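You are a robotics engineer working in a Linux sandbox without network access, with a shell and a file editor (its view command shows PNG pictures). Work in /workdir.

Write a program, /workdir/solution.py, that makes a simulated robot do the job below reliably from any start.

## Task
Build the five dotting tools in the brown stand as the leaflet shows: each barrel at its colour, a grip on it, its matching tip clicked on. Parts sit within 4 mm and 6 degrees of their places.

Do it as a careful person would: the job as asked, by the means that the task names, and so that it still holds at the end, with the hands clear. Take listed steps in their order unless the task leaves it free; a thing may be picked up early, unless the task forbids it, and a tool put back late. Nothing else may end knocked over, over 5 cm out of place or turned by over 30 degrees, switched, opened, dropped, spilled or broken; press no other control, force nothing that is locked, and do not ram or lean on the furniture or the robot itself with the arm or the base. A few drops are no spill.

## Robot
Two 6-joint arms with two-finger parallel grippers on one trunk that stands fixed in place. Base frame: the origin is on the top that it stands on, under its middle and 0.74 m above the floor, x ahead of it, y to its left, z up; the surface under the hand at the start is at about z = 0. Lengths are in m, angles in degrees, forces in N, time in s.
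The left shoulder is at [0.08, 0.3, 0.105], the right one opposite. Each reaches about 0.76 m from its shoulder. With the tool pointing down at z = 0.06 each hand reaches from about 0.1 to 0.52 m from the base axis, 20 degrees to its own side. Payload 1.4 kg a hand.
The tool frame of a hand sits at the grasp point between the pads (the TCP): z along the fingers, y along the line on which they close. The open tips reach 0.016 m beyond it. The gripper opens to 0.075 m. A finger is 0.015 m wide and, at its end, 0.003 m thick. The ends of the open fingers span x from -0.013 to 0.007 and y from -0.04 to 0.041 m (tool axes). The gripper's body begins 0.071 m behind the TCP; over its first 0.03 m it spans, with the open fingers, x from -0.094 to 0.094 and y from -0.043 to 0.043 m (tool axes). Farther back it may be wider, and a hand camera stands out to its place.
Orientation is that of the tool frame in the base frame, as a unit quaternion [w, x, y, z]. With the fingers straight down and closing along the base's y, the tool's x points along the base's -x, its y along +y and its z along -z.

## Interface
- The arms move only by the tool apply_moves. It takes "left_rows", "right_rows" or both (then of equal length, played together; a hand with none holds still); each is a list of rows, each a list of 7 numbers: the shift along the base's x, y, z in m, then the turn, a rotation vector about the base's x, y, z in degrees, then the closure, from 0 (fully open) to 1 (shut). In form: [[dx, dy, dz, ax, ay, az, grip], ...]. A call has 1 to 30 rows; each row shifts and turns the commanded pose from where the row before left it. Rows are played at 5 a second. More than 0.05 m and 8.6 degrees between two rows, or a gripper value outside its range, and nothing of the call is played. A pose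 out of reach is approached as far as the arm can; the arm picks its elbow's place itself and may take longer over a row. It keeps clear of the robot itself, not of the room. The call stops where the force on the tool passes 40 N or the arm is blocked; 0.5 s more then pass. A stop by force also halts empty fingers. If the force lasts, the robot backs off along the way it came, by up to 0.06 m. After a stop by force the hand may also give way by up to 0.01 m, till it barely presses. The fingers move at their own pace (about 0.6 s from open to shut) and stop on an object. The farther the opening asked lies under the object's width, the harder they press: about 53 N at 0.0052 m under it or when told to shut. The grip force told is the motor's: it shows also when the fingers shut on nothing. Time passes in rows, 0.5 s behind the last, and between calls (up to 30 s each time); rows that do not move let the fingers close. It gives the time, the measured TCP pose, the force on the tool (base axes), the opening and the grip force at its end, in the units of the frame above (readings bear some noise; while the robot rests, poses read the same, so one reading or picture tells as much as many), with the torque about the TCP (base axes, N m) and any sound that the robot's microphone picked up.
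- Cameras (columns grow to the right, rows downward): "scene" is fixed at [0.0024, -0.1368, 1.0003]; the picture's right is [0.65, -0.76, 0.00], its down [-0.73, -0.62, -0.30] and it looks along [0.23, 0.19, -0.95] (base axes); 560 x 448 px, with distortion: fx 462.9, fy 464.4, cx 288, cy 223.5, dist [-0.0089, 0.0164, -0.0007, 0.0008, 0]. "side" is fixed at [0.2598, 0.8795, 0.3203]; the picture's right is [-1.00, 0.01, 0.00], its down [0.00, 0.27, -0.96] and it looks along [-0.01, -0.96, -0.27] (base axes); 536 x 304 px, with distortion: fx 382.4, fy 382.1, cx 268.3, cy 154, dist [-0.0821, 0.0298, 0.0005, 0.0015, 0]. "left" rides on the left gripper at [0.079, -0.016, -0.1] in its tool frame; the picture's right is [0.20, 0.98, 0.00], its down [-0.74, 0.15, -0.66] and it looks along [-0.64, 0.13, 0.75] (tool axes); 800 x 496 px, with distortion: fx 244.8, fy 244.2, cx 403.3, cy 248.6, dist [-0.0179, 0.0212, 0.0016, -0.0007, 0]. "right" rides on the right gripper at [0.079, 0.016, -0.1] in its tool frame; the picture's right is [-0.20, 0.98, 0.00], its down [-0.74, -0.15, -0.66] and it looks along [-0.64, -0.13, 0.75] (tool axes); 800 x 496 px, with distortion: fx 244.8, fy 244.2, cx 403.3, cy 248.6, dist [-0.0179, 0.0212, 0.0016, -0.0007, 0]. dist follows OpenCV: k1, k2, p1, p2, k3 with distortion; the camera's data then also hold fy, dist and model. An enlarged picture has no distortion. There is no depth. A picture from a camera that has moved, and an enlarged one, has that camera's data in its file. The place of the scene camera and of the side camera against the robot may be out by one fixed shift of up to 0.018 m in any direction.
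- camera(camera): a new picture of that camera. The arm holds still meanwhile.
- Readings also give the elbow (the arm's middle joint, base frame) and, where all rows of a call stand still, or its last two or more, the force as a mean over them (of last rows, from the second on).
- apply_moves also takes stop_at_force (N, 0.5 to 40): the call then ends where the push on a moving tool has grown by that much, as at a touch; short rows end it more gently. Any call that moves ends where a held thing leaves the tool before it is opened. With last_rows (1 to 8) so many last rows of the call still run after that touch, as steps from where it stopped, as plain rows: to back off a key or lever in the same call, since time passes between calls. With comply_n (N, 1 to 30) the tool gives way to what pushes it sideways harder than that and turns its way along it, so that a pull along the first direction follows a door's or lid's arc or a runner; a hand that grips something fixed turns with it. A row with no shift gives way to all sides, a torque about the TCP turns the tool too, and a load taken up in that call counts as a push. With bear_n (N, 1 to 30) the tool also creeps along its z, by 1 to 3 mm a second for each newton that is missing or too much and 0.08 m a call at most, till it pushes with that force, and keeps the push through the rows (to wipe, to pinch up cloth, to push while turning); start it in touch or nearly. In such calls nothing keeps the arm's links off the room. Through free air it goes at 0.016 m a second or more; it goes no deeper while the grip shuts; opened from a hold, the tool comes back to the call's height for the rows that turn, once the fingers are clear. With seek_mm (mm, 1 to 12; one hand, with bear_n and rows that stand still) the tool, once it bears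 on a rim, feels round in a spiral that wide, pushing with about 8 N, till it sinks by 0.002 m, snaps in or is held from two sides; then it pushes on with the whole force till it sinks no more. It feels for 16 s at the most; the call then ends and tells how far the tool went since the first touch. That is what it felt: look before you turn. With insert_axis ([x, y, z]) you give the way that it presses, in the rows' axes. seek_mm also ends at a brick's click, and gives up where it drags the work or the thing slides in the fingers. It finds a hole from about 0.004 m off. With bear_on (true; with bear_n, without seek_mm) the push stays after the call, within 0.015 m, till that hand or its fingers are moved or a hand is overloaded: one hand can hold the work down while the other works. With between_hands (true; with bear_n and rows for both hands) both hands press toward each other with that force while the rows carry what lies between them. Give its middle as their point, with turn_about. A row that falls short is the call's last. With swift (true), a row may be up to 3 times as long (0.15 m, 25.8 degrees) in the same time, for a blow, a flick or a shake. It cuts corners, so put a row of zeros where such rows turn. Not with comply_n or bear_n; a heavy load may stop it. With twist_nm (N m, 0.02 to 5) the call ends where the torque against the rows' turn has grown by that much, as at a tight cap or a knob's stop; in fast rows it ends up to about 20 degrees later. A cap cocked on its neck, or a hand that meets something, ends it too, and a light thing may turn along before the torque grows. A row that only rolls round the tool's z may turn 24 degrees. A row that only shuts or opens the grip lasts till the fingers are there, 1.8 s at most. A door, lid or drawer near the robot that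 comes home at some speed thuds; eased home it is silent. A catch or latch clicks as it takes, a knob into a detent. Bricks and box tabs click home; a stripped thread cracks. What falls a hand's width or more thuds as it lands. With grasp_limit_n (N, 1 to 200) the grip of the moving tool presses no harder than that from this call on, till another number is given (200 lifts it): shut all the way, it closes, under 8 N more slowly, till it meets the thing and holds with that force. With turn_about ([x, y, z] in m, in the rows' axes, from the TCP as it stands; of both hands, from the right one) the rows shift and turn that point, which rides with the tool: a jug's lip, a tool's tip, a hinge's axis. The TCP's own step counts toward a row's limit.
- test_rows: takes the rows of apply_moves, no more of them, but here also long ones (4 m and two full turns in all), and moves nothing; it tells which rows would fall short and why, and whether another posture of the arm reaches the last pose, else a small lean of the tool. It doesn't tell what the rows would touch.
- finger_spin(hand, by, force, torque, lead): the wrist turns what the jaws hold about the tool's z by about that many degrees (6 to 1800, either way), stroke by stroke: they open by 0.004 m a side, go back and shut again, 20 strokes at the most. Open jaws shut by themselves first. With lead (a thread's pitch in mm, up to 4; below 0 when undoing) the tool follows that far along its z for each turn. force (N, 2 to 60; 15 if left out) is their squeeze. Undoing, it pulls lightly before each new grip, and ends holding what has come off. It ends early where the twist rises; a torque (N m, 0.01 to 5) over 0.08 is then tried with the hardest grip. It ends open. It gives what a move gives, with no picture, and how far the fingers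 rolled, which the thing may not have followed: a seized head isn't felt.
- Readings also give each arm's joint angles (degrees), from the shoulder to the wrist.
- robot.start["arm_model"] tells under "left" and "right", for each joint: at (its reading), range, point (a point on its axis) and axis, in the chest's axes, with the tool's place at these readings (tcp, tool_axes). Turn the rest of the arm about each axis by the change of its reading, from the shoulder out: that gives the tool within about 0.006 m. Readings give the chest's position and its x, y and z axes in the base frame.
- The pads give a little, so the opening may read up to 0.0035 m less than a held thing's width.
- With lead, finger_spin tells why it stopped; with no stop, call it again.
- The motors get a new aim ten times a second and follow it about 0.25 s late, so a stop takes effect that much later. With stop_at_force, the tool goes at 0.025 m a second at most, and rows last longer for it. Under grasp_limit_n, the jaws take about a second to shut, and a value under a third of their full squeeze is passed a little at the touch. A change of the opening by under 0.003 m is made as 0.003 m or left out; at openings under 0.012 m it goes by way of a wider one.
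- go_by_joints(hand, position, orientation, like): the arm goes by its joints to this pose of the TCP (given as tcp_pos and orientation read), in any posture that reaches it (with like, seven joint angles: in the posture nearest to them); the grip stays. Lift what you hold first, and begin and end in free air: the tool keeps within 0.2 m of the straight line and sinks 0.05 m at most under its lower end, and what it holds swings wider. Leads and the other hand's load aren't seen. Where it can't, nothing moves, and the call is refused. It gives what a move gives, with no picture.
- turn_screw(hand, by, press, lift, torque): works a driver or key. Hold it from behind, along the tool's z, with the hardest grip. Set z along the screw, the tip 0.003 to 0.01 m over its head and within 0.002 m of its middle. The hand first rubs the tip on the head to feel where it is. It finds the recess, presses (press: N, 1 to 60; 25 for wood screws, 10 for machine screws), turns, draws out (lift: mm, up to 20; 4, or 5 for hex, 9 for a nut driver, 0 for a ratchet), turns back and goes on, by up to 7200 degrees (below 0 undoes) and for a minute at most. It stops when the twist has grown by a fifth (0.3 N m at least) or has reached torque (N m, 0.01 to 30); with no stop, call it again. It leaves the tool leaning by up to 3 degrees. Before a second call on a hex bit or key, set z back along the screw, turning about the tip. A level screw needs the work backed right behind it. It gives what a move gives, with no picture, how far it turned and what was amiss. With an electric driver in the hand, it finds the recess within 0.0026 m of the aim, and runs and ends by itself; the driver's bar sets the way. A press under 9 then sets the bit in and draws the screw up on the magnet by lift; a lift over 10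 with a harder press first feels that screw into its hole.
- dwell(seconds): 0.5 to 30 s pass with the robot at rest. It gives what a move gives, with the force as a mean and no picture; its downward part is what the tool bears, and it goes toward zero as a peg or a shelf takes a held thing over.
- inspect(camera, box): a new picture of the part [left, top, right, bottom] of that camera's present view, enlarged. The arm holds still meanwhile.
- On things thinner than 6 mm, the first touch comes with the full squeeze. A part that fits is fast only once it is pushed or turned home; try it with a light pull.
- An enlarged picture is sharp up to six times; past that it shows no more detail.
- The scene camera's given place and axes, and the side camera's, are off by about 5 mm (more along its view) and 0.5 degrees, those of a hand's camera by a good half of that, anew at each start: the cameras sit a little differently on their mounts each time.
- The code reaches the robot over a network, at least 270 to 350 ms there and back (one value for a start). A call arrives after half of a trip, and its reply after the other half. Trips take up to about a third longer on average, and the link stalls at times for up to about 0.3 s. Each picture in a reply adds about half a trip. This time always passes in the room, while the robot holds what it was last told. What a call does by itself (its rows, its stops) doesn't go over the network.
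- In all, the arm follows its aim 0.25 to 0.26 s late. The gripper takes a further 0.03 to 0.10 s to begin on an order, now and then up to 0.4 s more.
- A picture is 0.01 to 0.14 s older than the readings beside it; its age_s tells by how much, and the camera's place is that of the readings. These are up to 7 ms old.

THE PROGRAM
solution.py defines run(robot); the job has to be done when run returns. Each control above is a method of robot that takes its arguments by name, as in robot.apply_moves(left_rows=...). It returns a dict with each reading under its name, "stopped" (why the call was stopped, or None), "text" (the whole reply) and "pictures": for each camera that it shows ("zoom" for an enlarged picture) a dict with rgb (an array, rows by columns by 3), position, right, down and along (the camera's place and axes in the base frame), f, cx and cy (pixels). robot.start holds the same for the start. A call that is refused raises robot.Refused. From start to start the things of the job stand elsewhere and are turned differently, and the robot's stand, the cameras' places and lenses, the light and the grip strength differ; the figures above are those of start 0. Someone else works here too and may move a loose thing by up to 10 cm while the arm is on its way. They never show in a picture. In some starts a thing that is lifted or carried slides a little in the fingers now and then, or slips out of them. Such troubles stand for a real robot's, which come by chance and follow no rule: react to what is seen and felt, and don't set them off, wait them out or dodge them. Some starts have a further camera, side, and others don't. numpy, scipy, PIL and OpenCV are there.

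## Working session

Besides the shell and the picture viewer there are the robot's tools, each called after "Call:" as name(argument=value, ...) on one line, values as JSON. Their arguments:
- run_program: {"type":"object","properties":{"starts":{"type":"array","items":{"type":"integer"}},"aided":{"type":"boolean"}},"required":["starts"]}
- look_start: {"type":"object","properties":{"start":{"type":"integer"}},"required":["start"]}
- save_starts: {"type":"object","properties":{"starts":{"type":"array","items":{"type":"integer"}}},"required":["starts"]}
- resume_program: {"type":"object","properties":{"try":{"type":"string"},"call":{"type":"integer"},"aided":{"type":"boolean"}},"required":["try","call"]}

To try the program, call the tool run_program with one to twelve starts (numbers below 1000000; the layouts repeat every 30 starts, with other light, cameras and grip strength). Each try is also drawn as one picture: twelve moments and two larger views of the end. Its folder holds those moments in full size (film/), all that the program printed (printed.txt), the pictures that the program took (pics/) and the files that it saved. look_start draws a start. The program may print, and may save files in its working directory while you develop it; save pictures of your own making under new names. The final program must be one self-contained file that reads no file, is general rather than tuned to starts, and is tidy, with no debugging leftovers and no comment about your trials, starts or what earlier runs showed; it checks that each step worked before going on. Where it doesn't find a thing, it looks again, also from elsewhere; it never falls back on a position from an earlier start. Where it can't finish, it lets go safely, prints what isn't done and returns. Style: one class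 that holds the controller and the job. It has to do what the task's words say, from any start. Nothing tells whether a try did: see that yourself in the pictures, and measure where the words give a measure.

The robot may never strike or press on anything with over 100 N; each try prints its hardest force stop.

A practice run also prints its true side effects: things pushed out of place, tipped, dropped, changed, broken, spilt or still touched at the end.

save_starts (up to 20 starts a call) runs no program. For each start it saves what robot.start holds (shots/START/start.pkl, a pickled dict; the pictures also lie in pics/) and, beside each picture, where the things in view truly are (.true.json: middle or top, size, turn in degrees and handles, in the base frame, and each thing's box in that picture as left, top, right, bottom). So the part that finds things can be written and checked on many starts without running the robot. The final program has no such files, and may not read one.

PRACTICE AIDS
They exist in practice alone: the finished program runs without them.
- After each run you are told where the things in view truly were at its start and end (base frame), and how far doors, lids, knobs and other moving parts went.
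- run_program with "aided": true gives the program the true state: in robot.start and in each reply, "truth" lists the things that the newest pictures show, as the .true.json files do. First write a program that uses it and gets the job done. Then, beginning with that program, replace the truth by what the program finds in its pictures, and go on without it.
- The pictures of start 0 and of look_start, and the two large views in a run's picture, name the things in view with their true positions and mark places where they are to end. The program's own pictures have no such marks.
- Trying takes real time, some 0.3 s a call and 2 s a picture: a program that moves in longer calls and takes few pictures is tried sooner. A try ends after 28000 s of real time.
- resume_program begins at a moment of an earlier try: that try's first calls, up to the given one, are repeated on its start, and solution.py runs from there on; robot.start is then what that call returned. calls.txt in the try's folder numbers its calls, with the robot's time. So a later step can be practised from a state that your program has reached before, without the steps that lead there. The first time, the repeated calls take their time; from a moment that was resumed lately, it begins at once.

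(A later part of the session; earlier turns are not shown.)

```bash
cd /workdir && cat src/30_motion.py src/40_calibrate.py
```

```text
    # ----- Keeping clear -----

    def spheres(self, hand, joints, opening, laden=False, as_read=False):
        """The centres (by posture) and radii of spheres for the hand, its load if laden, and last the arm's links."""
        arm = self.arms[hand]
        tools, points, axes = (self.forward if as_read else self.true_forward)(hand, joints)
        local = hand_spheres(opening, arm.mount[:3, 3])
        if laden and arm.held:
            load = part_spheres(arm.held.kind)
            local = np.vstack([local, np.column_stack([place(arm.in_hand, load[:, :3]), load[:, 3]])])
        before = LINK_SPHERES[:, 0].astype(int)
        spans = np.diff(points, axis=1)[:, before]
        links = points[:, before] + LINK_SPHERES[:, [1]] * spans + LINK_SPHERES[:, [2]] * np.cross(axes[:, [3]], spans)
        return np.concatenate([place(tools, local[:, :3]), links], 1), np.r_[local[:, 3], LINK_SPHERES[:, 3] * MM]

    def other_arm(self, hand):
        other = OTHER[hand]
        centres, radii = self.spheres(other, self.joints(other), self.opening(other), laden=True)
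        return centres[0], radii

    def room_distance(self, points, skip=()):
        """The distance from points to the table, the post, the walls, the board with what it bears, and the parts."""
        heights = points[..., 2]
        distances = [heights, np.hypot(points[..., 0], points[..., 1]) - np.interp(heights, POST_HEIGHTS, POST_RADII)]
        if self.stand:
            distances.append(box_distance(within(self.stand.pose, points), STAND_BOX))
            local = within(self.stand.pose if self.board is None else self.board, points)
            distances += [box_distance(local, box) for box in BOARD_BOXES] + [-box_distance(local, WITHIN_WALLS)]
            leaflet = (local - LEAFLET_FOOT) @ turn(LEAFLET_LEAN * LEFT)
            distances.append(box_distance(leaflet, LEAFLET_BOX))
        result = np.min(distances, axis=0)
        for part in self.parts:
            if not among(part, skip):
                near = np.abs(points - middle(part)).max(-1) < (0.11 if part.kind == "barrel" else 0.07)
                result[near] = np.minimum(result[near], part_distance(points[near], part) - 2 * MM)
        return result

    def own_clearance(self, hand, joints, opening):
        """How far the hand keeps from its own arm and base by the readings, which is what the robot goes by."""
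        centres, radii = self.spheres(hand, joints, opening, as_read=True)
        own = slice(-len(LINK_SPHERES))
        base = self.arms[hand].points[0] * (1, 1, 0)
        to_arm = np.linalg.norm(centres[:, own, None] - centres[:, None, UPPER_ARM], axis=-1) - radii[UPPER_ARM]
        distance = np.min([to_arm.min(-1), *(box_distance(centres[:, own] - base, box) for box in BASE_BOXES)], axis=0)
        return (distance - radii[own]).min(1) - 2 * MM - self.caution

    def clearance(self, hand, joints, opening, skip=(), arm_spheres=None, floor=None):
        """How far each posture keeps from the room, from the arm itself and from the other arm's spheres.

        With a floor, the hand is on its way: it and its load keep above that height too.
        """
        centres, radii = self.spheres(hand, joints, opening, laden=floor is not None)
        distance = self.room_distance(centres, [*skip, self.arms[hand].held])
        if arm_spheres:
            apart = (cdist(centres.reshape(-1, 3), arm_spheres[0]) - arm_spheres[1]).min(1)
            distance = np.minimum(distance, apart.reshape(distance.shape) - ARM_GAP - self.caution)
        if floor is not None:
            distance[:, :UPPER_ARM.start] = np.minimum(distance, centres[..., 2] - floor)[:, :UPPER_ARM.start]
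        return np.minimum((distance - radii).min(1), self.own_clearance(hand, joints, opening))

    def plan_path(self, hand, goal):
        """Postures that lead to the goal by straight moves of the joints, or None."""
        arm, start = self.arms[hand], self.joints(hand)
        others, opening = self.other_arm(hand), self.opening(hand)

        def clearance(joints):
            return self.clearance(hand, joints, opening, arm_spheres=others, floor=TRAVEL_FLOOR)

        ends = np.array([start, goal])
        at_ends = clearance(ends) - 2 * MM

        def free(joints):
            needed = (at_ends + 0.03 * cdist(joints * JOINT_WEIGHTS, ends * JOINT_WEIGHTS)).min(1)
            return clearance(joints) > np.minimum(needed, TRAVEL_GAP)

        def free_between(a, b):
            return free(np.linspace(a, b, 3 + int(np.linalg.norm((b - a) * JOINT_WEIGHTS) / 0.02))).all()

        if free_between(start, goal):
            return ends
        tools = self.forward(hand, ends)[0]
        moved = [shifted(tools, rise * UP - back * tools[:, :3, 2]) for rise in (0, 0.03, 0.06, 0.1, 0.15)
                 for back in (0, 0.04, 0.08)]
        raised, margins = self.inverse(hand, np.concatenate(moved[1:]))
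        mixed = start + self.random.uniform(size=(250, 6)) * (goal - start)
        mixed += self.random.normal(size=(250, 6)) * self.random.uniform(0.05, 0.5, (250, 1))
        nodes = np.vstack([raised[margins > 0], np.clip(mixed, *(arm.limits + (3 * DEG, -3 * DEG)).T)])
        nodes = np.vstack([ends, nodes[free(nodes)]])
        costs, checked = cdist(nodes * JOINT_WEIGHTS, nodes * JOINT_WEIGHTS) + 0.15, set()
        for _ in range(400):
            lengths, before = dijkstra(costs, indices=0, return_predecessors=True)
            if np.isinf(lengths[1]):
                break
            route = [1]
            while route[0]:
                route.insert(0, before[route[0]])
            for leg in set(zip(route, route[1:])) - checked:
                if not free_between(*nodes[list(leg)]):
                    costs[leg] = np.inf
                    break
                checked.add(leg)
            else:
                return nodes[route]
        return None

    # ----- Moving -----

    def play(self, hand, twists, **options):
        """Plays twists as rows. Returns why they were stopped, if they were."""
        arm = self.arms[hand]
        rows = [[*twist[:3].tolist(), *(twist[3:] / DEG).tolist(), arm.closure] for twist in twists]
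        for chunk in np.array_split(np.arange(len(rows)), -(-len(rows) // 30)):
            reply = self.robot.apply_moves(**{hand + "_rows": [rows[k] for k in chunk]}, **options)
            self.readings.update(reply)
            if arm.held:
                arm.held.clicked |= any(sound in (reply.get("heard") or "") for sound in ("snap", "click"))
                arm.held.pose = self.tool_pose(hand) @ arm.in_hand
                if not self.holds(hand):
                    raise RuntimeError(f"the {arm.held.colour} {arm.held.kind} slipped out of the fingers")
            if "would meet" in reply["text"]:
                self.caution += 5 * MM
                raise RuntimeError(f"the {hand} arm came too near the robot itself")
            if reply["stopped"]:
                return reply["stopped"]
        return None

    def set_opening(self, hand, opening, **options):
        closure = float(np.clip(1 - opening / FULL_OPENING, 0, 1))
        if closure != self.arms[hand].closure:
            self.arms[hand].closure = closure
            self.play(hand, np.zeros((1, 6)), **options)

    def twist_to(self, hand, target):
        """The twist that takes the tool to a true pose."""
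        return twist_between(self.read_pose(hand), self.forward(hand, self.reach(hand, target)[0])[0][0])

    def move_by(self, hand, twist, step=15 * MM, **options):
        count = int(1 + max(np.linalg.norm(twist[:3]) / step, np.linalg.norm(twist[3:]) / (4 * DEG)))
        return self.play(hand, np.tile(twist / count, (count, 1)), **options)

    def glide(self, hand, target, **options):
        """Moves the tool in a straight line to a true pose. Returns why it was stopped, if it was."""
        return self.move_by(hand, self.twist_to(hand, target), **options)

    def rise(self, hand, height, **options):
        """Moves the tool straight up, or down. Returns how far it went."""
        start = self.tool_pose(hand)
        self.glide(hand, shifted(start, height * UP), **options)
        return self.tool_pose(hand)[2, 3] - start[2, 3]

    def travel(self, hand, goal, make_way=True):
        """Takes the arm to a posture through free air; the other arm makes way if it has to."""
        if np.abs(goal - self.joints(hand)).max() < 0.7 * DEG:
            return
        if make_way:
            self.make_way(hand, goal)
        path = self.plan_path(hand, goal)
        if path is None and make_way:
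            self.rest(OTHER[hand])
            path = self.plan_path(hand, goal)
        if path is None:
            raise RuntimeError(f"the {hand} arm finds no free way")
        self.arms[hand].skew, twists = np.eye(4), []
        for start, end in zip(path, path[1:]):
            tools = self.forward(hand, np.linspace(start, end, 200))[0]
            shifts, turns = np.linalg.norm(twist_between(tools[:-1], tools[1:]).reshape(-1, 2, 3), axis=2).T
            covered = np.r_[0, np.cumsum(np.maximum(shifts / (32 * MM), turns / (7.8 * DEG)))]
            speeds = np.r_[0, 0.5, np.ones(int(covered[-1])), 0.5]
            shares = np.interp(np.cumsum(speeds) / speeds.sum() * covered[-1], covered, np.linspace(0, 1, 200))
            tools = self.forward(hand, start + np.outer(shares, end - start))[0]
            twists += list(twist_between(tools[:-1], tools[1:]))
        stopped = self.play(hand, twists)
        missed = twist_between(self.read_pose(hand), self.forward(hand, goal)[0][0])
        if stopped or np.linalg.norm(missed[:3]) > 20 * MM:
            raise RuntimeError(f"the {hand} arm did not get there: {stopped}")

    def make_way(self, hand, postures):
        """Sends the other arm to its rest if it is where this arm has to be."""
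        centres, radii = self.spheres(hand, postures, self.opening(hand), laden=True)
        others, other_radii = self.other_arm(hand)
        apart = (cdist(centres.reshape(-1, 3), others) - other_radii).min(1).reshape(-1, len(radii)) - radii
        if apart.min() < ARM_GAP + self.caution:
            self.rest(OTHER[hand])

    def rest(self, hand):
        goal = self.reach(hand, pose(heading(0, 30 * DEG), (0.33, 0.33 * SIDE[hand], 0.22)))[0][0]
        self.travel(hand, goal, make_way=False)

    def viewpoint(self, hand, points, cost, distances=(0.14, 0.22), hands=(), arm_spheres=None, skip=()):
        """The posture, the present one or another, from which the hand's camera sees the points at the least cost.

        The cost is a function of the tools' poses and of the directions from the points to the camera.
        """
        arm, count, uniform = self.arms[hand], 6000, self.random.uniform
        points = np.reshape(points, (-1, 3))
        target = points.mean(0)
        rotations = heading(uniform(-np.pi, np.pi, count), uniform(-30, 85, count) * DEG)
        looks = unit(np.column_stack([uniform(-0.45, 0, count), uniform(-0.7, 0.7, count), np.ones(count)]))
        reaches = arm.mount[:3, 3] + looks * uniform(*distances, (count, 1))
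        tools = pose(rotations, target - np.einsum("nij,nj->ni", rotations, reaches))
        joints, margins = self.reach(hand, tools, most_turn=10.5 * DEG)
        joints = np.vstack([self.joints(hand), joints[margins > 4 * DEG]])
        tools = np.concatenate([self.tool_pose(hand)[None], tools[margins > 4 * DEG]])
        cameras = tools @ arm.mount
        eyes = cameras[:, :3, 3]
        local = place(np.linalg.inv(cameras), points)
        pixels = local[..., :2] / np.maximum(local[..., 2:], MM) * arm.focal + arm.centre
        costs = cost(tools, unit(eyes - target)) + 0.3 * np.linalg.norm((joints - joints[0]) * JOINT_WEIGHTS, axis=1)
        costs += 2 * ((pixels < 12) | (pixels > arm.size - 12)).any(-1).mean(-1)
        costs += 3 * np.linalg.norm(eyes - target, axis=1)
        costs[0] -= 0.25
        best, least = None, np.inf
        for batch in np.array_split(np.argsort(costs), 1 + len(costs) // 60):
            if costs[batch[0]] > least:
                break
            clear = self.clearance(hand, joints[batch], self.opening(hand), (), arm_spheres, TRAVEL_FLOOR - 15 * MM)
            costs[batch] += np.clip(1 - clear / (2 * TRAVEL_GAP), 0, 1)
            for k in batch[clear > np.where(batch == 0, 4 * MM, 8 * MM)]:
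                if costs[k] < least:
                    sights = self.sight_clearance(eyes[k], points, [(tools[k], self.opening(hand)), *hands], skip)
                    total = costs[k] + 3 * np.clip(1 - sights / MM, 0, 1).mean()
                    best, least = (joints[k], total) if total < least else (best, least)
        return best

    # ----- The stand and the calibration -----

    def look_down(self, hand, points, border, distances=(0.2, 0.26)):
        """A picture from above of the points and so much around them, if the arm can take one."""
        goal = self.viewpoint(hand, points, lambda tools, eyes: 4 * (1 - eyes[:, 2]), distances, skip=self.parts)
        if goal is None:
            return None
        self.travel(hand, goal)
        return self.photograph(hand, points, border)

    @staticmethod
    def row_of_dots(view):
        """The stand's pose and its holes by colour, if the picture shows five dots of the five colours in a row."""
        dots = []
        for colour in COLOURS:
            for pixels in blobs(membership(view, colour) > 0.5, 25):
                centre, radius = cv2.minEnclosingCircle(np.float32(on_level(view, pixels, STAND_TOP)[:, :2] / MM))
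                if abs(radius * MM - DOT_RADIUS) < 2.5 * MM:
                    dots.append((colour, np.array([*centre, 0]) * MM + STAND_TOP * UP))
        for (_, first), (_, last) in permutations(dots, 2):
            along, length = unit(last - first), np.linalg.norm(last - first)
            row = [colour for spot in np.linspace(first, last, 5) for colour, dot in dots
                   if np.linalg.norm(dot - spot) < 5 * MM]
            if along[1] > 0 and sorted(row) == sorted(COLOURS) and abs(length / HOLE_SPACING - 4) < 0.4:
                axes = np.column_stack([np.cross(along, UP), along, UP])
                holes = {colour: (k - 2) * HOLE_SPACING * LEFT for k, colour in enumerate(row)}
                return Record(kind="stand", holes=holes, pose=pose(axes, (first + last) / 2 - axes @ (DOT_OFFSET * AHEAD)))
        return None

    def find_stand(self):
        """Looks for the stand from one place after another."""
        for x, y in STAND_SPOTS:
            for hand in sorted(self.arms, key=lambda hand: bool(self.arms[hand].held)):
                points = np.column_stack(grid([x - 0.04, x + 0.04], y + np.linspace(-0.2, 0.2, 5), [STAND_TOP]))
                view = self.look_down(hand, points, 0.04, (0.22, 0.3))
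                stand = view and self.row_of_dots(view)
                if stand:
                    return stand, view
        raise RuntimeError("the stand was not found")

    def calibrate_camera(self, hand):
        """Finds how the camera sits on the hand from its picture of the fingers."""
        arm = self.arms[hand]
        tips = np.array([(0, side * self.opening(hand) / 2, FINGER_END / 2) for side in (-1, 1)])
        view = self.photograph(hand, place(self.tool_pose(hand), tips), 14 * MM)
        arm.read_mount = np.linalg.inv(self.read_pose(hand)) @ view.read
        view.pose, view.spread = arm.read_mount, spread(ERROR_SIZES[-6], ERROR_SIZES[-1])
        fingers = Record(kind="fingers", pose=np.eye(4), opening=self.opening(hand))
        if self.fit([view], [fingers], [FIXED], 7 * MM).min() < 0.7:
            return False
        arm.mount = view.pose
        arm.errors[MOUNT_ERRORS] = twist_between(arm.read_mount, arm.mount)
        slots = arm.slots[MOUNT_ERRORS]
        self.covariance[np.ix_(slots, slots)] = view.doubt + spread(0.4 * MM, 0.1 * DEG)
        return True

    def sight_stand(self, hand, azimuth, pitch):
        """Moves the hand to about this heading and measures where its camera is against the stand."""
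        points = place(self.stand.pose, [hole + offset for hole in self.stand.holes.values()
                                         for offset in (DOT_OFFSET, 0)])

        def cost(tools, eyes):
            off = np.linalg.norm(turn_vector(tools[:, :3, :3] @ heading(azimuth, pitch).T), axis=1)
            return 6 * off + 20 * np.maximum(0.4 - eyes[:, 2], 0)

        goal = self.viewpoint(hand, points, cost, (0.15, 0.22))
        if goal is None:
            return None
        self.travel(hand, goal)
        camera, terms, _ = self.camera_model(hand, self.joints(hand))
        terms = carry(self.stand.pose[:3, 3] - camera[:3, 3])[:3] @ terms
        reach = np.clip(2.5 * np.sqrt(np.trace(terms @ self.covariance @ terms.T)), 8 * MM, 45 * MM)
        view = self.photograph(hand, points, 8 * MM + reach / 2)
        for search in (reach, 4 * MM):
            view.spread = spread(30 * MM, 10 * DEG) if search < reach else 4 * view.spread
            support = self.fit([view], [self.stand], [FIXED], search).min()
        view.on_stand = np.linalg.inv(self.stand.pose) @ view.pose
        return view if support > 0.75 else None

    def calibrate(self):
        """Learns the arms' errors, and the stand's place, from pictures of the stand from all sides."""
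        for hand in self.arms:
            for y in (0.4, 0.25, 0.5, 0.15):
                if self.calibrate_camera(hand):
                    break
                self.look_down(hand, np.array([0.25, y * SIDE[hand], 0]), 0)
            else:
                raise RuntimeError(f"the {hand} camera does not show its fingers")
        self.stand = self.find_stand()[0]
        stiffness, first_stand = np.linalg.inv(self.covariance), self.stand.pose
        expected, views = np.concatenate([arm.errors for arm in self.arms.values()]), []
        for hand in self.arms:
            for azimuth, pitch in CALIBRATION_HEADINGS:
                view = self.sight_stand(hand, -SIDE[hand] * azimuth * DEG, pitch * DEG)
                views += [view] if view else []
                for _ in range(3):
                    strayed = np.r_[np.concatenate([arm.errors for arm in self.arms.values()]) - expected,
                                    twist_between(first_stand, self.stand.pose)]
                    information, pull = stiffness.copy(), -stiffness @ strayed
                    for view in views:
                        camera, terms, noise = self.camera_model(view.hand, view.joints)
                        weighted = terms.T @ np.linalg.inv(noise + view.doubt)
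                        information += weighted @ terms
                        pull += weighted @ twist_between(camera, self.stand.pose @ view.on_stand)
                    self.covariance = np.linalg.inv(information)
                    change = self.covariance @ pull
                    self.stand.pose = twisted(self.stand.pose, change[-6:])
                    for arm in self.arms.values():
                        arm.errors += change[arm.slots]
                        arm.mount = twisted(arm.read_mount, arm.errors[MOUNT_ERRORS])
            if sum(view.hand == hand for view in views) < 3:
                raise RuntimeError(f"the {hand} arm could not be calibrated")
        self.board, self.last_seen = self.stand.pose, self.stand.pose[:3, 3]
```

```bash
cd /workdir && cat src/50_parts.py src/60_plan.py
```

```text
    # ----- Finding the parts -----

    def level_at(self, point):
        """The height of what a loose part would rest on there, and the distance to the edge of that."""
        for frame, box in ((self.stand.pose, STAND_BOX), (self.board, BOARD_BOXES[0])):
            outside = box_distance(within(frame, point)[:2], box[:, :2])
            if outside < 0:
                return frame[2, 3] + box[1, 2], -outside
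        return self.board[2, 3] - STAND_TOP, outside

    def guesses(self, view, kind, colour, pixels):
        """The ways of resting that would best give a patch of the picture."""
        patch = cv2.convexHull(np.float32(pixels))
        centre = (pixels.min(0) + pixels.max(0)) / 2
        level = self.level_at(on_level(view, centre, self.stand.pose[2, 3] + 7 * MM))[0]
        if level < self.stand.pose[2, 3] - 5 * MM:
            level = self.level_at(on_level(view, centre, BOARD_TOP + 7 * MM))[0]
        length = PROFILES[kind][-1, 0]
        bore = enclosed(pixels) if kind == "grip" else []
        if len(bore) > 0.06 * len(pixels):
            foot = on_level(view, bore.mean(0), level + length) - length * UP
            return [new_part(kind, colour, UP, foot)]
        stances = [(UP, length / 2)] + [(unit(flat - LYING_SLOPES[kind] * UP), height)
                                        for flat in circle(72 if kind == "barrel" else 24)
                                        for height in LYING_HEIGHTS[kind]]
        rated = []
        for axis, height in stances:
            part = new_part(kind, colour, axis, on_level(view, centre, level + height) - length / 2 * axis)
            shape = silhouette(view, part)
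            drift = np.float32(centre - (shape.min(0) + shape.max(0))[0] / 2)
            part.pose[:3, 3] = on_level(view, centre + drift, level + height) - length / 2 * axis
            shape += drift
            shared = cv2.intersectConvexConvex(shape, patch)[0]
            rated.append((shared / (cv2.contourArea(shape) + cv2.contourArea(patch) - shared), part))
        chosen = []
        for overlap, part in sorted(rated, key=lambda pair: -pair[0]):
            alike = [part.pose[:3, 2] @ other.pose[:3, 2] for other in chosen]
            if overlap > 0.45 and len(chosen) < 3 and all((abs(a) if kind == "grip" else a) < 0.8 for a in alike):
                chosen.append(part)
        return chosen

    def measure(self, part, view, reach):
        """Fits a resting part to a picture. Returns the share of its outline that the picture bears out."""
        on_edge = self.level_at(middle(part))[1] < 8 * MM + PROFILES[part.kind][-1, 0] / 2
        lean = 0.3 if abs(part.pose[2, 2]) > 0.99 else 8 if on_edge else 2
        lever = carry(part.pose[:3, 3] - middle(part))
        doubt = spread(MM * np.array([8, 8, 4 if on_edge or part.kind == "barrel" else 1.2]), DEG * np.array([lean, lean, 15]))
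        view.spread = FIXED
        return self.fit([view], [part], [lever @ doubt @ lever.T], reach)[0, 0]

    def settle(self, part):
        """Sets a part that was seen a little over or under what it rests on down on that."""
        level, to_edge = self.level_at(middle(part))
        levels = [level] if to_edge > 10 * MM else self.board[2, 3] - STAND_TOP + np.array([0, BOARD_TOP, STAND_TOP])
        gap = min(levels - part_points(part)[:, 2].min(), key=abs)
        part.pose = shifted(part.pose, gap * (-5 * MM < gap < 9 * MM) * UP)

    def detect(self, view):
        """Brings what is known of the loose parts up to date with a picture."""
        known = [part for part in self.parts if self.is_loose(part)]
        self.parts = [part for part in self.parts if not self.is_loose(part)]
        taken = [(part.kind, part.colour) for part in self.parts if part.kind != "grip"]
        found = [Record(**vars(part)) for part in known if self.share_in_view(view, part, 0) > 0.7]
        for colour in ("white", *COLOURS):
            if colour in ("blue", "purple", "green"):
                widen_membership(view, colour)
            kinds = [kind for kind in PROFILES if (kind == "grip") == (colour == "white") and (kind, colour) not in taken]
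            for pixels in patches(view, colour):
                spot = within(self.stand.pose, on_level(view, pixels.mean(0), self.stand.pose[2, 3])) - DOT_OFFSET
                if all(np.linalg.norm(spot - hole) > (11 if name == colour else 4) * MM
                       for name, hole in self.stand.holes.items()):
                    found += [part for kind in kinds for part in self.guesses(view, kind, colour, pixels)]
        found = [part for part in found if box_distance(within(self.board, middle(part)), WORK_AREA) < 0
                 and unit(view.pose[:3, 3] - middle(part))[2] > 0.15]
        for part in found:
            part.quality = self.measure(part, view, 5 * MM) * min(1, self.share_in_view(view, part, 0) / 0.7)
        shown = []
        for part in sorted(found, key=lambda part: -part.quality):
            centre = project(view, middle(part))
            covered = [cv2.pointPolygonTest(silhouette(view, other), centre, False) > 0 for other in shown + self.parts]
            least = LEAST_QUALITY[part.kind] - 0.15 * any(same_place(part, other) for other in known)
            if part.quality > least and not any(covered + [same(part, other) for other in shown]):
                self.settle(part)
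                shown.append(part)
        self.parts += shown
        for part in known:
            twin = next((other for other in shown if same(part, other)), None)
            if twin:
                self.forget(twin)
                if twin.quality > part.quality - 0.15 or not same_place(part, twin):
                    part.pose, part.quality = twin.pose, twin.quality
            if twin or self.share_in_view(view, part, 8 * MM) < 0.9:
                self.parts.append(part)

    def share_in_view(self, view, part, margin):
        """The share of a part's outline that lies so far inside the picture and clear of what might hide it."""
        eye = view.pose[:3, 3]
        points = place(part.pose, np.vstack([edge[0] for edge in part_outline(part, eye)]))
        pixels, border = project(view, points), 3 + margin * view.focal / np.linalg.norm(middle(part) - eye)
        inside = ((pixels > border) & (pixels < view.size - border)).all(1)
        return np.mean(inside & (self.sight_clearance(eye, points, view.hands, [part]) > max(margin / 2, 0.6 * MM)))

    def is_loose(self, part):
        return not part.seat and not among(part, [arm.held for arm in self.arms.values()])

    def loose_parts(self, kind, colour):
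        return [part for part in self.parts
                if self.is_loose(part) and part.kind == kind and part.colour in (colour, "white")]

    def forget(self, part):
        self.parts = [other for other in self.parts if other is not part]

    def lose(self, part):
        """Gives up what is known of a part, except where to look for it."""
        self.forget(part)
        self.last_seen, self.part_missing = middle(part), True

    def scan(self, spot, radius=0.1):
        """Looks for parts around a spot with the nearer hand that is free."""
        points = spot * (1, 1, 0) + BOARD_TOP * UP + radius * circle(6)
        for hand in sorted(self.arms, key=lambda hand: -SIDE[hand] * (spot[1] - 0.02)):
            if not self.arms[hand].held:
                self.set_opening(hand, FULL_OPENING)
                view = self.look_down(hand, points, 35 * MM)
                if view:
                    return self.detect(view)

    def search(self, kind, colour, near):
        """The loose parts that can serve; if none is known, looks near a point and then everywhere."""
        for spot in [near, *sorted(place(self.board, SEARCH_SPOTS), key=lambda spot: np.linalg.norm(spot - near))]:
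            if self.loose_parts(kind, colour):
                break
            self.scan(spot + np.r_[self.random.uniform(-0.02, 0.02, 2), 0])
        return self.loose_parts(kind, colour)

    # ----- Choosing how to hold a part -----

    def built(self, kind, colour):
        """The part of this kind that has been set on the tool of this colour, or None."""
        return next((part for part in self.parts if (part.kind, part.seat) == (kind, colour)), None)

    def tool_parts(self, colour):
        return [part for part in self.parts if part.seat == colour]

    def seat_pose(self, kind, colour):
        """Where a part of this kind is to end in the tool of this colour."""
        height = SEAT_HEIGHTS[kind] - ENTRY_DEPTHS["barrel"]
        return self.stand.pose @ pose(np.eye(3), self.stand.holes[colour] + height * UP)

    def cheapest(self, hand, ways, costs, opening, skip, slack=0):
        """The cost and the index of the best of the tool's ways (columns), each given from its end backward.

        With slack, a way that was chosen before still passes when it has become a little tighter.
        """
        joints, margins = self.reach(hand, ways)
        joints, margins = joints.reshape(len(ways), -1, 6), margins.reshape(len(ways), -1).min(0)
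        bends = (joints[0] - self.arms[hand].at)[:, 4:] ** 2 @ (0.5, 0.1)
        reachable = margins > (3 - 2 * slack) * DEG
        costs = costs + bends + np.where(reachable, np.maximum(1.2 - margins / (12 * DEG), 0) ** 2, np.inf)
        best = np.inf, None
        for batch in np.array_split(np.argsort(costs), 1 + len(costs) // 6):
            if len(batch) and costs[batch[0]] < best[0]:
                clear = self.clearance(hand, joints[:, batch].reshape(-1, 6), opening, skip)
                clear = clear.reshape(len(ways), -1).min(0) / MM
                totals = costs[batch] + np.where(clear > -1.5 * slack, np.maximum(1 - clear / 2, 0) ** 2, np.inf)
                best = min(best, (totals.min(), batch[totals.argmin()]), key=lambda choice: choice[0])
        return best

    def best_take(self, hand, part, grasp, near=None):
        """The cost of taking a resting part with a grasp, the part's frame, and the grasp spun about its axis."""
        origin, axis = part.pose[:3, 3], part.pose[:3, 2]
        frames = [pose_along(axis, origin)]
        if part.kind == "grip":
            frames.append(pose_along(-axis, origin + PROFILES["grip"][-1, 0] * axis))
        options = [(frame, spun) for frame in frames for spun in SPINS @ grasp.pose
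                   if abs((frame @ spun)[2, 1]) < 0.55 and (frame @ spun)[2, 2] < -0.4]
        if not options:
            return np.inf, None
        tools = np.array([frame @ spun for frame, spun in options])
        eyes = (shifted(tools, 20 * MM * UP) @ self.arms[hand].mount)[:, :3, 3]
        marks = place(part.pose, np.outer((0.2, 0.5, 0.8), PROFILES[part.kind][-1, 0] * UP))
        costs = 4 * abs(tools[:, 2, 1]) + 2 * np.mean(self.sight_clearance(eyes, marks, (), [part]) < 3 * MM, axis=1)
        if near is not None:
            costs += 2 * np.linalg.norm(twist_between(near, tools)[:, 3:], axis=1)
        slack = grasp.tight + (near is not None)
        cost, best = self.cheapest(hand, way_down(tools), costs, grasp.opening, [part], slack)
        return cost, None if best is None else options[best]

    def best_seating(self, hand, kind, colour, grasp, slack=0):
        """The cost of seating a part that is held with this grasp, and the tool's pose then."""
        tools = self.seat_pose(kind, colour) @ SPINS @ grasp.pose
        cost, best = self.cheapest(hand, way_down(tools), 0, grasp.opening, self.tool_parts(colour), slack)
        return cost, None if best is None else tools[best]

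    def plan_take(self, part, choices, colour=None):
        """The best way to take a part with one of these grasps, to its seat on a tool if a colour is given; or None."""
        best = Record(cost=np.inf)
        for grasp in choices:
            for hand in self.arms if grasp.cost < best.cost else ():
                across = SIDE[hand] * (middle(part)[1] - self.stand.pose[1, 3]) < 0
                cost = grasp.cost + across + self.best_take(hand, part, grasp)[0]
                if colour and cost < best.cost:
                    cost += self.best_seating(hand, part.kind, colour, grasp)[0]
                if cost < best.cost:
                    best = Record(cost=cost, hand=hand, part=part, grasp=grasp, direct=bool(colour))
        return best if best.cost < np.inf else None

    def plan_laying(self, hand, colour=None):
        """The tool's pose for laying the held part on a clear spot, if it can be, one that it can be seated from."""
        part, held = self.arms[hand].held, np.linalg.inv(self.arms[hand].in_hand)
        shallower = new_grasp(part.kind, shifted(held, -3 * MM * held[:3, 2]))
        length = PROFILES[part.kind][-1, 0]
        stances = [(unit(flat - LYING_SLOPES[part.kind] * UP), LYING_HEIGHTS[part.kind][0]) for flat in circle(12)]
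        stances.sort(key=lambda stance: -stance[0][0])
        stances += [(UP, length / 2)] if part.kind != "barrel" else []
        x, y = grid(MM * np.array([-70, -30, 10, 50]), MM * np.r_[-330:-150:40, -80:81:80, 170:350:40])
        spots = place(self.board, np.column_stack([x, y, 0 * x + BOARD_TOP - STAND_TOP]))
        handy = self.stand.pose[:3, 3] + 0.19 * SIDE[hand] * LEFT
        fallback = None
        for spot in sorted(spots, key=lambda spot: np.linalg.norm(spot - handy)):
            for axis, height in stances:
                laid = new_part(part.kind, part.colour, axis, spot + height * UP - length / 2 * axis)
                if self.room_distance(part_points(laid) * (1, 1, 0) + 27 * MM * UP, [part]).min() > 17 * MM:
                    take = self.best_take(hand, laid, shallower)[1]
                    if take:
                        tool = take[0] @ shifted(take[1], 3 * MM * take[1][:3, 2])
                        fallback = tool if fallback is None else fallback
                        if not colour or self.plan_take(laid, grasps(part.kind, for_seating=True), colour):
                            return tool
        return fallback

    def wrist_give(self, hand, tools, force):
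        """The twists by which the soft wrist gives way at these poses of the tool to a force on the fingers' ends."""
        tools, points, axes = self.true_forward(hand, self.reach(hand, tools)[0])
        points, axes = points[:, 3:], axes[:, 3:]
        angles = WRIST_COMPLIANCE * np.cross(axes, place(tools, [10 * MM * UP]) - points) @ force
        motions = np.concatenate([np.cross(axes, tools[:, None, :3, 3] - points), axes], -1)
        return np.einsum("nj,njk->nk", angles, motions)

    def plan_press(self, part):
        """The hand and its way, from the end backward, to a hold from above with the wrist in line with the push."""
        upright = pose(np.eye(3), place(part.pose, HOLDS[part.kind].press_height * MM * UP))
        ways = np.array([np.concatenate([upright @ SPINS @ grasp_at(pitch + 20 * DEG * out, -25 * MM * out, 30 * MM * out)
                                         for pitch in PRESS_PITCHES]) for out in (0, 0.3, 0.65, 1)])
        choices = []
        for hand in self.arms:
            bends = np.linalg.norm(self.wrist_give(hand, ways[0], 10 * UP)[:, 3:], axis=1)
            cost, best = self.cheapest(hand, ways, bends / DEG, open_width(part.kind), self.tool_parts(part.seat))
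            choices += [] if best is None else [(cost, hand, ways[:, best])]
        if not choices:
            raise RuntimeError(f"no hand can get at the {part.seat} tool from above")
        return min(choices, key=lambda choice: choice[0])[1:]
```

```bash
cd /workdir && cat src/70_handle.py
```

```text
    # ----- Taking a part and laying it down -----

    def holds(self, hand):
        """Whether the shut fingers have something between them."""
        return self.opening(hand) > 3.5 * MM

    def held_spread(self, hand, slide):
        """How far a held part may be from where it is thought to be: it cannot move toward a finger."""
        tool = self.tool_pose(hand)
        lever = carry(self.arms[hand].held.pose[:3, 3] - place(tool, 10 * MM * UP))
        return lever @ spread((slide, 0.5 * MM, slide), DEG * np.array([0.7, 5, 0.7]), tool[:3, :3]) @ lever.T

    def close_on(self, hand, part, width):
        """Shuts the fingers on a part that is so wide between them, which brings it square to their middle."""
        self.set_opening(hand, 0)
        if not -4 * MM < self.opening(hand) - width < 3.5 * MM:
            self.lose(part)
            raise RuntimeError(f"the fingers did not get hold of the {part.colour} {part.kind}")
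        in_hand = np.linalg.inv(self.tool_pose(hand)) @ part.pose
        if width < LENGTHS[part.kind]:
            height, axis = within(in_hand, 10 * MM * UP)[2], unit(in_hand[:3, 2] * (1, 0, 1))
            in_hand = pose_along(axis, place(in_hand, height * UP) * (1, 0, 1) - height * axis)
        self.arms[hand].held, self.arms[hand].in_hand, part.pose = part, in_hand, self.tool_pose(hand) @ in_hand

    def let_go(self, hand, away=None):
        """Opens the fingers a little and takes them to a pose, or straight up."""
        arm = self.arms[hand]
        part, arm.held = arm.held, None
        self.set_opening(hand, new_grasp(part.kind, np.linalg.inv(arm.in_hand)).opening)
        self.glide(hand, shifted(self.tool_pose(hand), HOVER * UP) if away is None else away)

    def take(self, plan):
        """Picks a part up, looking at it and its neighbours on the way down and at it in the fingers.

        Returns False, with the hand still empty, if the part turns out not to lie as the plan has it.
        """
        hand, part, arm = plan.hand, plan.part, self.arms[plan.hand]
        self.set_opening(hand, plan.grasp.opening)
        hover = shifted(np.matmul(*self.best_take(hand, part, plan.grasp)[1]), HOVER * UP)
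        self.travel(hand, self.reach(hand, hover)[0][0])
        self.last_seen = middle(part)
        self.detect(self.photograph(hand, part_points(part), 30 * MM))
        if not among(part, self.parts):
            self.scan(self.last_seen)
            return False
        take = self.best_take(hand, part, plan.grasp, hover)[1]
        if not take or np.linalg.norm(middle(part) - self.last_seen) > 20 * MM:
            return False
        part.pose, grasp = take
        change = twist_between(hover, shifted(part.pose @ grasp, HOVER * UP))
        if np.linalg.norm(change * (1, 1, 0, 0.03, 0.03, 0.03)) > 7 * MM:
            self.glide(hand, shifted(part.pose @ grasp, HOVER * UP))
        self.glide(hand, shifted(part.pose @ grasp, 20 * MM * UP), stop_at_force=15)
        view = self.photograph(hand, part_points(part), 10 * MM)
        if self.share_in_view(view, part, 0) > 0.3 and self.measure(part, view, 6 * MM) < 0.45:
            self.lose(part)
            raise RuntimeError(f"the {part.colour} {part.kind} is not where it was")
        part.pose = pose_along(part.pose[:3, 2], part.pose[:3, 3])
        for _ in range(2):
            self.glide(hand, part.pose @ grasp, step=8 * MM, stop_at_force=12)
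            if np.linalg.norm((self.tool_pose(hand) - part.pose @ grasp)[:3, 3]) < 1.2 * MM:
                break
        self.close_on(hand, part, plan.grasp.width)
        self.rise(hand, HOVER)
        view = self.photograph(hand, part_points(part), 10 * MM)
        view.spread = FIXED
        self.fit([view], [part], [self.held_spread(hand, 2 * MM)], 6 * MM)
        arm.in_hand = np.linalg.inv(self.tool_pose(hand)) @ part.pose
        return True

    def lay_down(self, hand, colour=None):
        """Lays the held part on the board, if it can be, so that it can be taken to its seat on a tool."""
        part, tool = self.arms[hand].held, self.plan_laying(hand, colour)
        if tool is None:
            raise RuntimeError(f"there is no room to lay the {part.colour} {part.kind} down")
        self.travel(hand, self.reach(hand, shifted(tool, HOVER * UP))[0][0])
        self.glide(hand, shifted(tool, 12 * MM * UP))
        self.glide(hand, tool, step=4 * MM, stop_at_force=10)
        self.let_go(hand)
        part.quality = 0

    # ----- Looking at a seat -----

    def move_stand(self, new):
        """Follows the stand, which slides on the board, with all that it bears."""
        moved = twist_between(self.stand.pose, new) * (1, 1, 0, 0, 0, 1)
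        change = twisted(self.stand.pose, moved) @ np.linalg.inv(self.stand.pose)
        for thing in (self.stand, *(part for part in self.parts if part.seat)):
            thing.pose = change @ thing.pose

    def find_stand_again(self):
        stand, view = self.find_stand()
        self.move_stand(stand.pose)
        view.spread = FIXED
        stand.pose = self.stand.pose
        if self.fit([view], [stand], [spread(MM * np.array([4, 4, 1]), DEG * np.array([0.3, 0.3, 2]))], 6 * MM) > 0.5:
            self.move_stand(stand.pose)

    def watch(self, hand, kind, colour, other_tools):
        """Takes a hand to where its camera sees a seat, crosswise to the other's view and clear of its poses."""
        other = OTHER[hand]
        entry = place(self.seat_pose(kind, colour), ENTRY_DEPTHS[kind] * UP)
        points = entry + np.outer(MM * np.array([0.5, 60, 115] if kind == "barrel" else [-45, -4, 3, 22]), UP)
        across = unit(((other_tools[0] @ self.arms[other].mount)[:3, 3] - entry) * (1, 1, 0))
        centres, radii = self.spheres(other, self.reach(other, other_tools)[0], open_width(kind))

        def cost(tools, eyes):
            tried = sum(3 * np.exp((eyes @ sight - 1) / 0.04) for sight in self.poor_sights)
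            return 4 * (unit(eyes * (1, 1, 0)) @ across) ** 2 + 4 * (eyes[:, 2] - 0.25) ** 2 + tried

        self.set_opening(hand, FULL_OPENING)
        goal = self.viewpoint(hand, points, cost, (0.12, 0.2), [(other_tools[0], self.opening(other))],
                              (centres.reshape(-1, 3), np.tile(radii, len(other_tools))),
                              [*self.tool_parts(colour), self.arms[other].held])
        if goal is None:
            raise RuntimeError(f"the {hand} camera finds no place to watch the {colour} tool from")
        self.travel(hand, goal, make_way=False)

    def go_to_seat(self, hand, kind, colour, way):
        """Brings a hand to the beginning of its way to a seat, given from the end backward, and the other to watch."""
        self.make_way(hand, self.reach(hand, way)[0])
        self.travel(hand, self.reach(hand, way[-1])[0][0])
        self.watch(OTHER[hand], kind, colour, way)

    def centre_on_seat(self, part):
        seat = self.seat_pose(part.kind, part.seat)
        height = min(part.height, within(seat, part.pose[:3, 3])[2])
        part.pose = shifted(seat, np.clip(height, 0, ENTRY_DEPTHS[part.kind]) * UP)

    def compare(self, hand, part, colour, doubt, reach):
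        """Measures a part and what takes it with both cameras. Returns the seat, or None if they were not made out.

        The hand's own camera is taken as right, so that its moves can go by the result. What the other one turns out
        to be off by is kept as its skew till its arm moves on. The doubt of a seated part is against what takes it.
        """
        seated = [other for other in self.parts if other.seat and other is not self.arms[hand].held]
        for other in seated:
            self.centre_on_seat(other)
        seat = self.seat_pose(part.kind, colour)
        entry = place(seat, ENTRY_DEPTHS[part.kind] * UP)
        if part.kind == "barrel":
            taker, taker_doubt = self.stand, spread((reach / 2, reach / 2, MM), DEG * np.array([0.3, 0.3, 1]))
            points = entry + np.array([DOT_OFFSET, -DOT_OFFSET / 2])
        else:
            taker = self.built("barrel", colour)
            lever = carry(taker.pose[:3, 3] - entry)
            taker_doubt = lever @ spread((reach / 2, reach / 2, MM), 0.7 * DEG) @ lever.T
            points = entry - np.outer((0, 45 * MM), UP)
        together = np.eye(12)
        together[:6, 6:] = among(part, seated) * carry(part.pose[:3, 3] - taker.pose[:3, 3])
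        points = np.vstack([points, part_points(part)])
        views = [self.photograph(name, points, 6 * MM + reach) for name in (hand, OTHER[hand])]
        watcher, expected = self.arms[OTHER[hand]], views[1].pose
        views[0].spread, views[1].spread = FIXED, views[1].spread + spread(2.5 * MM, 0.4 * DEG)
        views[1].pose = expected @ watcher.skew
        riders = [other for other in seated if not among(other, (part, taker))]
        taker_before, part_before = taker.pose, part.pose
        support = self.fit(views, [part, taker], [together @ block_diag(doubt, taker_doubt) @ together.T], reach, riders)
        change = taker.pose @ np.linalg.inv(taker_before)
        for thing in (taker, *riders):
            thing.pose = np.linalg.inv(change) @ thing.pose
        self.report(change @ seat, part, support)
        self.seat_missing = support[1, 1] < 0.35 or support[:, 1].max() < 0.45
        in_both = among(part, seated) or (support[:, 0] > (0.2, 0.35)).all()
        if self.seat_missing or not in_both or support[:, 0].max() < 0.58:
            part.pose = part_before
            self.poor_sights.append(unit(views[1].pose[:3, 3] - entry))
            return None
        watcher.skew = np.linalg.inv(expected) @ views[1].pose
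        measured, shift = part.pose, place(change, entry) - entry
        self.move_stand(change @ self.stand.pose if taker is self.stand else shifted(self.stand.pose, shift))
        part.pose = measured
        return change @ seat

    def report(self, seat, part, support):
        pass

    def look_at_held(self, hand, colour, reaches):
        """Measures the held part against its seat, looking farther afield if need be. Returns the seat."""
        arm = self.arms[hand]
        for reach in reaches:
            seat = self.compare(hand, arm.held, colour, self.held_spread(hand, reach / 2), reach)
            if seat is not None:
                arm.in_hand = np.linalg.inv(self.tool_pose(hand)) @ arm.held.pose
                return seat
        raise RuntimeError(f"the {arm.held.kind} and its seat on the {colour} tool were not made out")

    def look_at_seated(self, hand, part):
        """Measures a part where it was let go, or else where it would drop to. Returns its seat, if it is on that."""
        for reach in (6 * MM, 14 * MM):
            doubt = spread((0.6 * MM, 0.6 * MM, reach / 2), 6 * DEG if part.kind == "tip" else DEG)
            seat = self.compare(hand, part, part.seat, doubt, reach)
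            if seat is not None:
                off = within(seat, part.pose[:3, 3])
                part.height = off[2]
                return seat if np.hypot(*off[:2]) < 3 * MM and -5 * MM < off[2] < ENTRY_DEPTHS[part.kind] + MM else None
            part.pose = self.seat_pose(part.kind, part.seat)
        return None

    # ----- Seating a part -----

    def aim(self, hand, seat, height):
        """The tool's pose that puts the held part upright on the seat's axis, so high above the seat."""
        part = self.arms[hand].held
        righted = turn(np.cross(part.pose[:3, 2], seat[:3, 2])) @ part.pose[:3, :3]
        return pose(righted, place(seat, height * UP)) @ np.linalg.inv(self.arms[hand].in_hand)

    def line_up(self, hand, colour, seat):
        """Brings the held part to just above what takes it. Returns its height over the seat."""
        part = self.arms[hand].held
        wanted = ENTRY_DEPTHS[part.kind] + 2 * MM
        for leeway in np.linspace(1, 2, 8):
            self.glide(hand, self.aim(hand, seat, wanted))
            seat = self.look_at_held(hand, colour, (3 * MM, 8 * MM))
            off, tilt = within(seat, part.pose[:3, 3]), np.linalg.norm(np.cross(part.pose[:3, 2], seat[:3, 2]))
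            if max(np.hypot(*off[:2]) / ENTRY_TOLERANCES[part.kind], abs(off[2] - wanted) / (2 * MM), tilt / DEG) < leeway:
                return off[2]
        raise RuntimeError(f"the {part.kind} could not be lined up with the {colour} tool")

    def feel_in(self, hand, colour):
        """Rubs the held part, which bears lightly on its rim, in circles till it is in. Returns its height, or None."""
        part = self.arms[hand].held
        inside = ENTRY_DEPTHS[part.kind] - (1.2 if part.kind == "tip" else 3) * MM
        for radius in (0, 1.5 * MM, 3 * MM):
            if radius:
                loop = np.vstack([0 * UP, radius * circle(8), radius * AHEAD, 0 * UP])
                self.play(hand, np.pad(np.diff(loop, axis=0), ((0, 0), (0, 3))))
            off = within(self.look_at_held(hand, colour, (4 * MM, 8 * MM)), part.pose[:3, 3])
            if np.hypot(*off[:2]) < 2.5 * MM and off[2] < inside:
                return off[2]
        return None

    def enter(self, hand, colour):
        """Gets the held part started in or on what takes it. Returns its height over the seat.

        A tip needs a push for that, and then sticks: in doubt it is let go, as lifting it would draw the barrel out.
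        """
        part = self.arms[hand].held
        for _ in range(3):
            height = self.line_up(hand, colour, self.look_at_held(hand, colour, (6 * MM, 14 * MM)))
            depth = height - ENTRY_DEPTHS[part.kind] + 5 * MM
            self.rise(hand, -depth, step=3 * MM)
            if part.kind == "tip":
                part.seat, give = colour, self.wrist_give(hand, self.tool_pose(hand), TIP_START_FORCE * UP)[0]
                self.move_by(hand, -give, step=8 * MM)
                try:
                    height = self.feel_in(hand, colour)
                finally:
                    self.move_by(hand, give, step=8 * MM)
            else:
                height = self.feel_in(hand, colour)
            if height is not None:
                part.seat = colour
                return height
            part.seat = None
            self.rise(hand, depth + 5 * MM)
        raise RuntimeError(f"the {part.kind} does not go onto the {colour} tool")

    def seat_part(self, hand, colour):
        """Carries the held part to its seat, slides it as far as it goes lightly, and lets go."""
        part = self.arms[hand].held
        grasp = new_grasp(part.kind, np.linalg.inv(self.arms[hand].in_hand))
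        seated = self.best_seating(hand, part.kind, colour, grasp, slack=1)[1]
        if seated is None:
            return self.lay_down(hand, colour)
        entry = ENTRY_DEPTHS[part.kind]
        over = [shifted(seated, (entry + more) * UP) for more in (2 * MM, 18 * MM)]
        self.go_to_seat(hand, part.kind, colour, np.array([over[0], *way_down(seated), over[1]]))
        height = self.enter(hand, colour)
        for _ in range(0 if part.kind == "tip" else 5):
            depth = min(height, 14 * MM)
            went = -self.rise(hand, -depth, step=5 * MM, stop_at_force=10)
            height -= went
            if height < 2 * MM or went < depth / 2:
                break
        if part.kind == "barrel":
            self.draw_stand_back(hand, colour)
        self.let_go(hand)
        self.check(hand, part)

    def draw_stand_back(self, hand, colour):
        """Undoes, by the held barrel that stands in it, the few millimetres that the stand has been rubbed along."""
        back = place(self.board - self.stand.pose, self.stand.holes[colour]) * (1, 1, 0)
        if 1.5 * MM < np.linalg.norm(back) < 12 * MM:
            self.glide(hand, shifted(self.tool_pose(hand), back + MM * unit(back) + MM * UP), step=2 * MM)

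    def check(self, hand, part):
        """Makes sure that a part is on its seat; if it is not made out, the other hand looks from elsewhere."""
        if self.look_at_seated(hand, part) is None:
            self.watch(OTHER[hand], part.kind, part.seat, self.tool_pose(hand)[None])
            if self.look_at_seated(hand, part) is None:
                if not self.seat_missing:
                    self.lose(part)
                raise RuntimeError(f"the {part.kind} is not seen on the {part.seat} tool")

    def press(self, hand, seat):
        """Pushes the held part down in steps that keep it upright, till it clicks or the force is full; eases off."""
        part = self.arms[hand].held
        height = within(seat, part.pose[:3, 3])[2]
        self.glide(hand, self.aim(hand, seat, height), step=3 * MM)
        strain = np.r_[height * UP, 0, 0, 0]
        for _ in range(25):
            twist = self.twist_to(hand, self.aim(hand, seat, within(seat, part.pose[:3, 3])[2] - 3.5 * MM))
            stopped = self.move_by(hand, twist, step=3 * MM)
            strain += twist
            if stopped or part.clicked or self.readings[hand + "_wrist_force"][2] > HOLDS[part.kind].force:
                break
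        if not stopped:
            self.move_by(hand, -strain, step=8 * MM)

    def press_home(self, part):
        """Takes a part that is not yet home on its seat from above, and presses it down."""
        hand, way = self.plan_press(part)
        expected = place(part.pose, HOLDS[part.kind].press_height * MM * UP)
        self.set_opening(hand, open_width(part.kind))
        self.go_to_seat(hand, part.kind, part.seat, way)
        self.check(hand, part)
        if self.is_done(part.kind, part.seat):
            return
        way = shifted(way, place(part.pose, HOLDS[part.kind].press_height * MM * UP) - expected)
        self.glide(hand, way[1])
        self.glide(hand, way[0], step=5 * MM)
        self.close_on(hand, part, HOLDS[part.kind].width * MM)
        self.press(hand, self.look_at_held(hand, part.seat, (4 * MM, 8 * MM)))
        self.let_go(hand, way[-1])
        self.check(hand, part)
```

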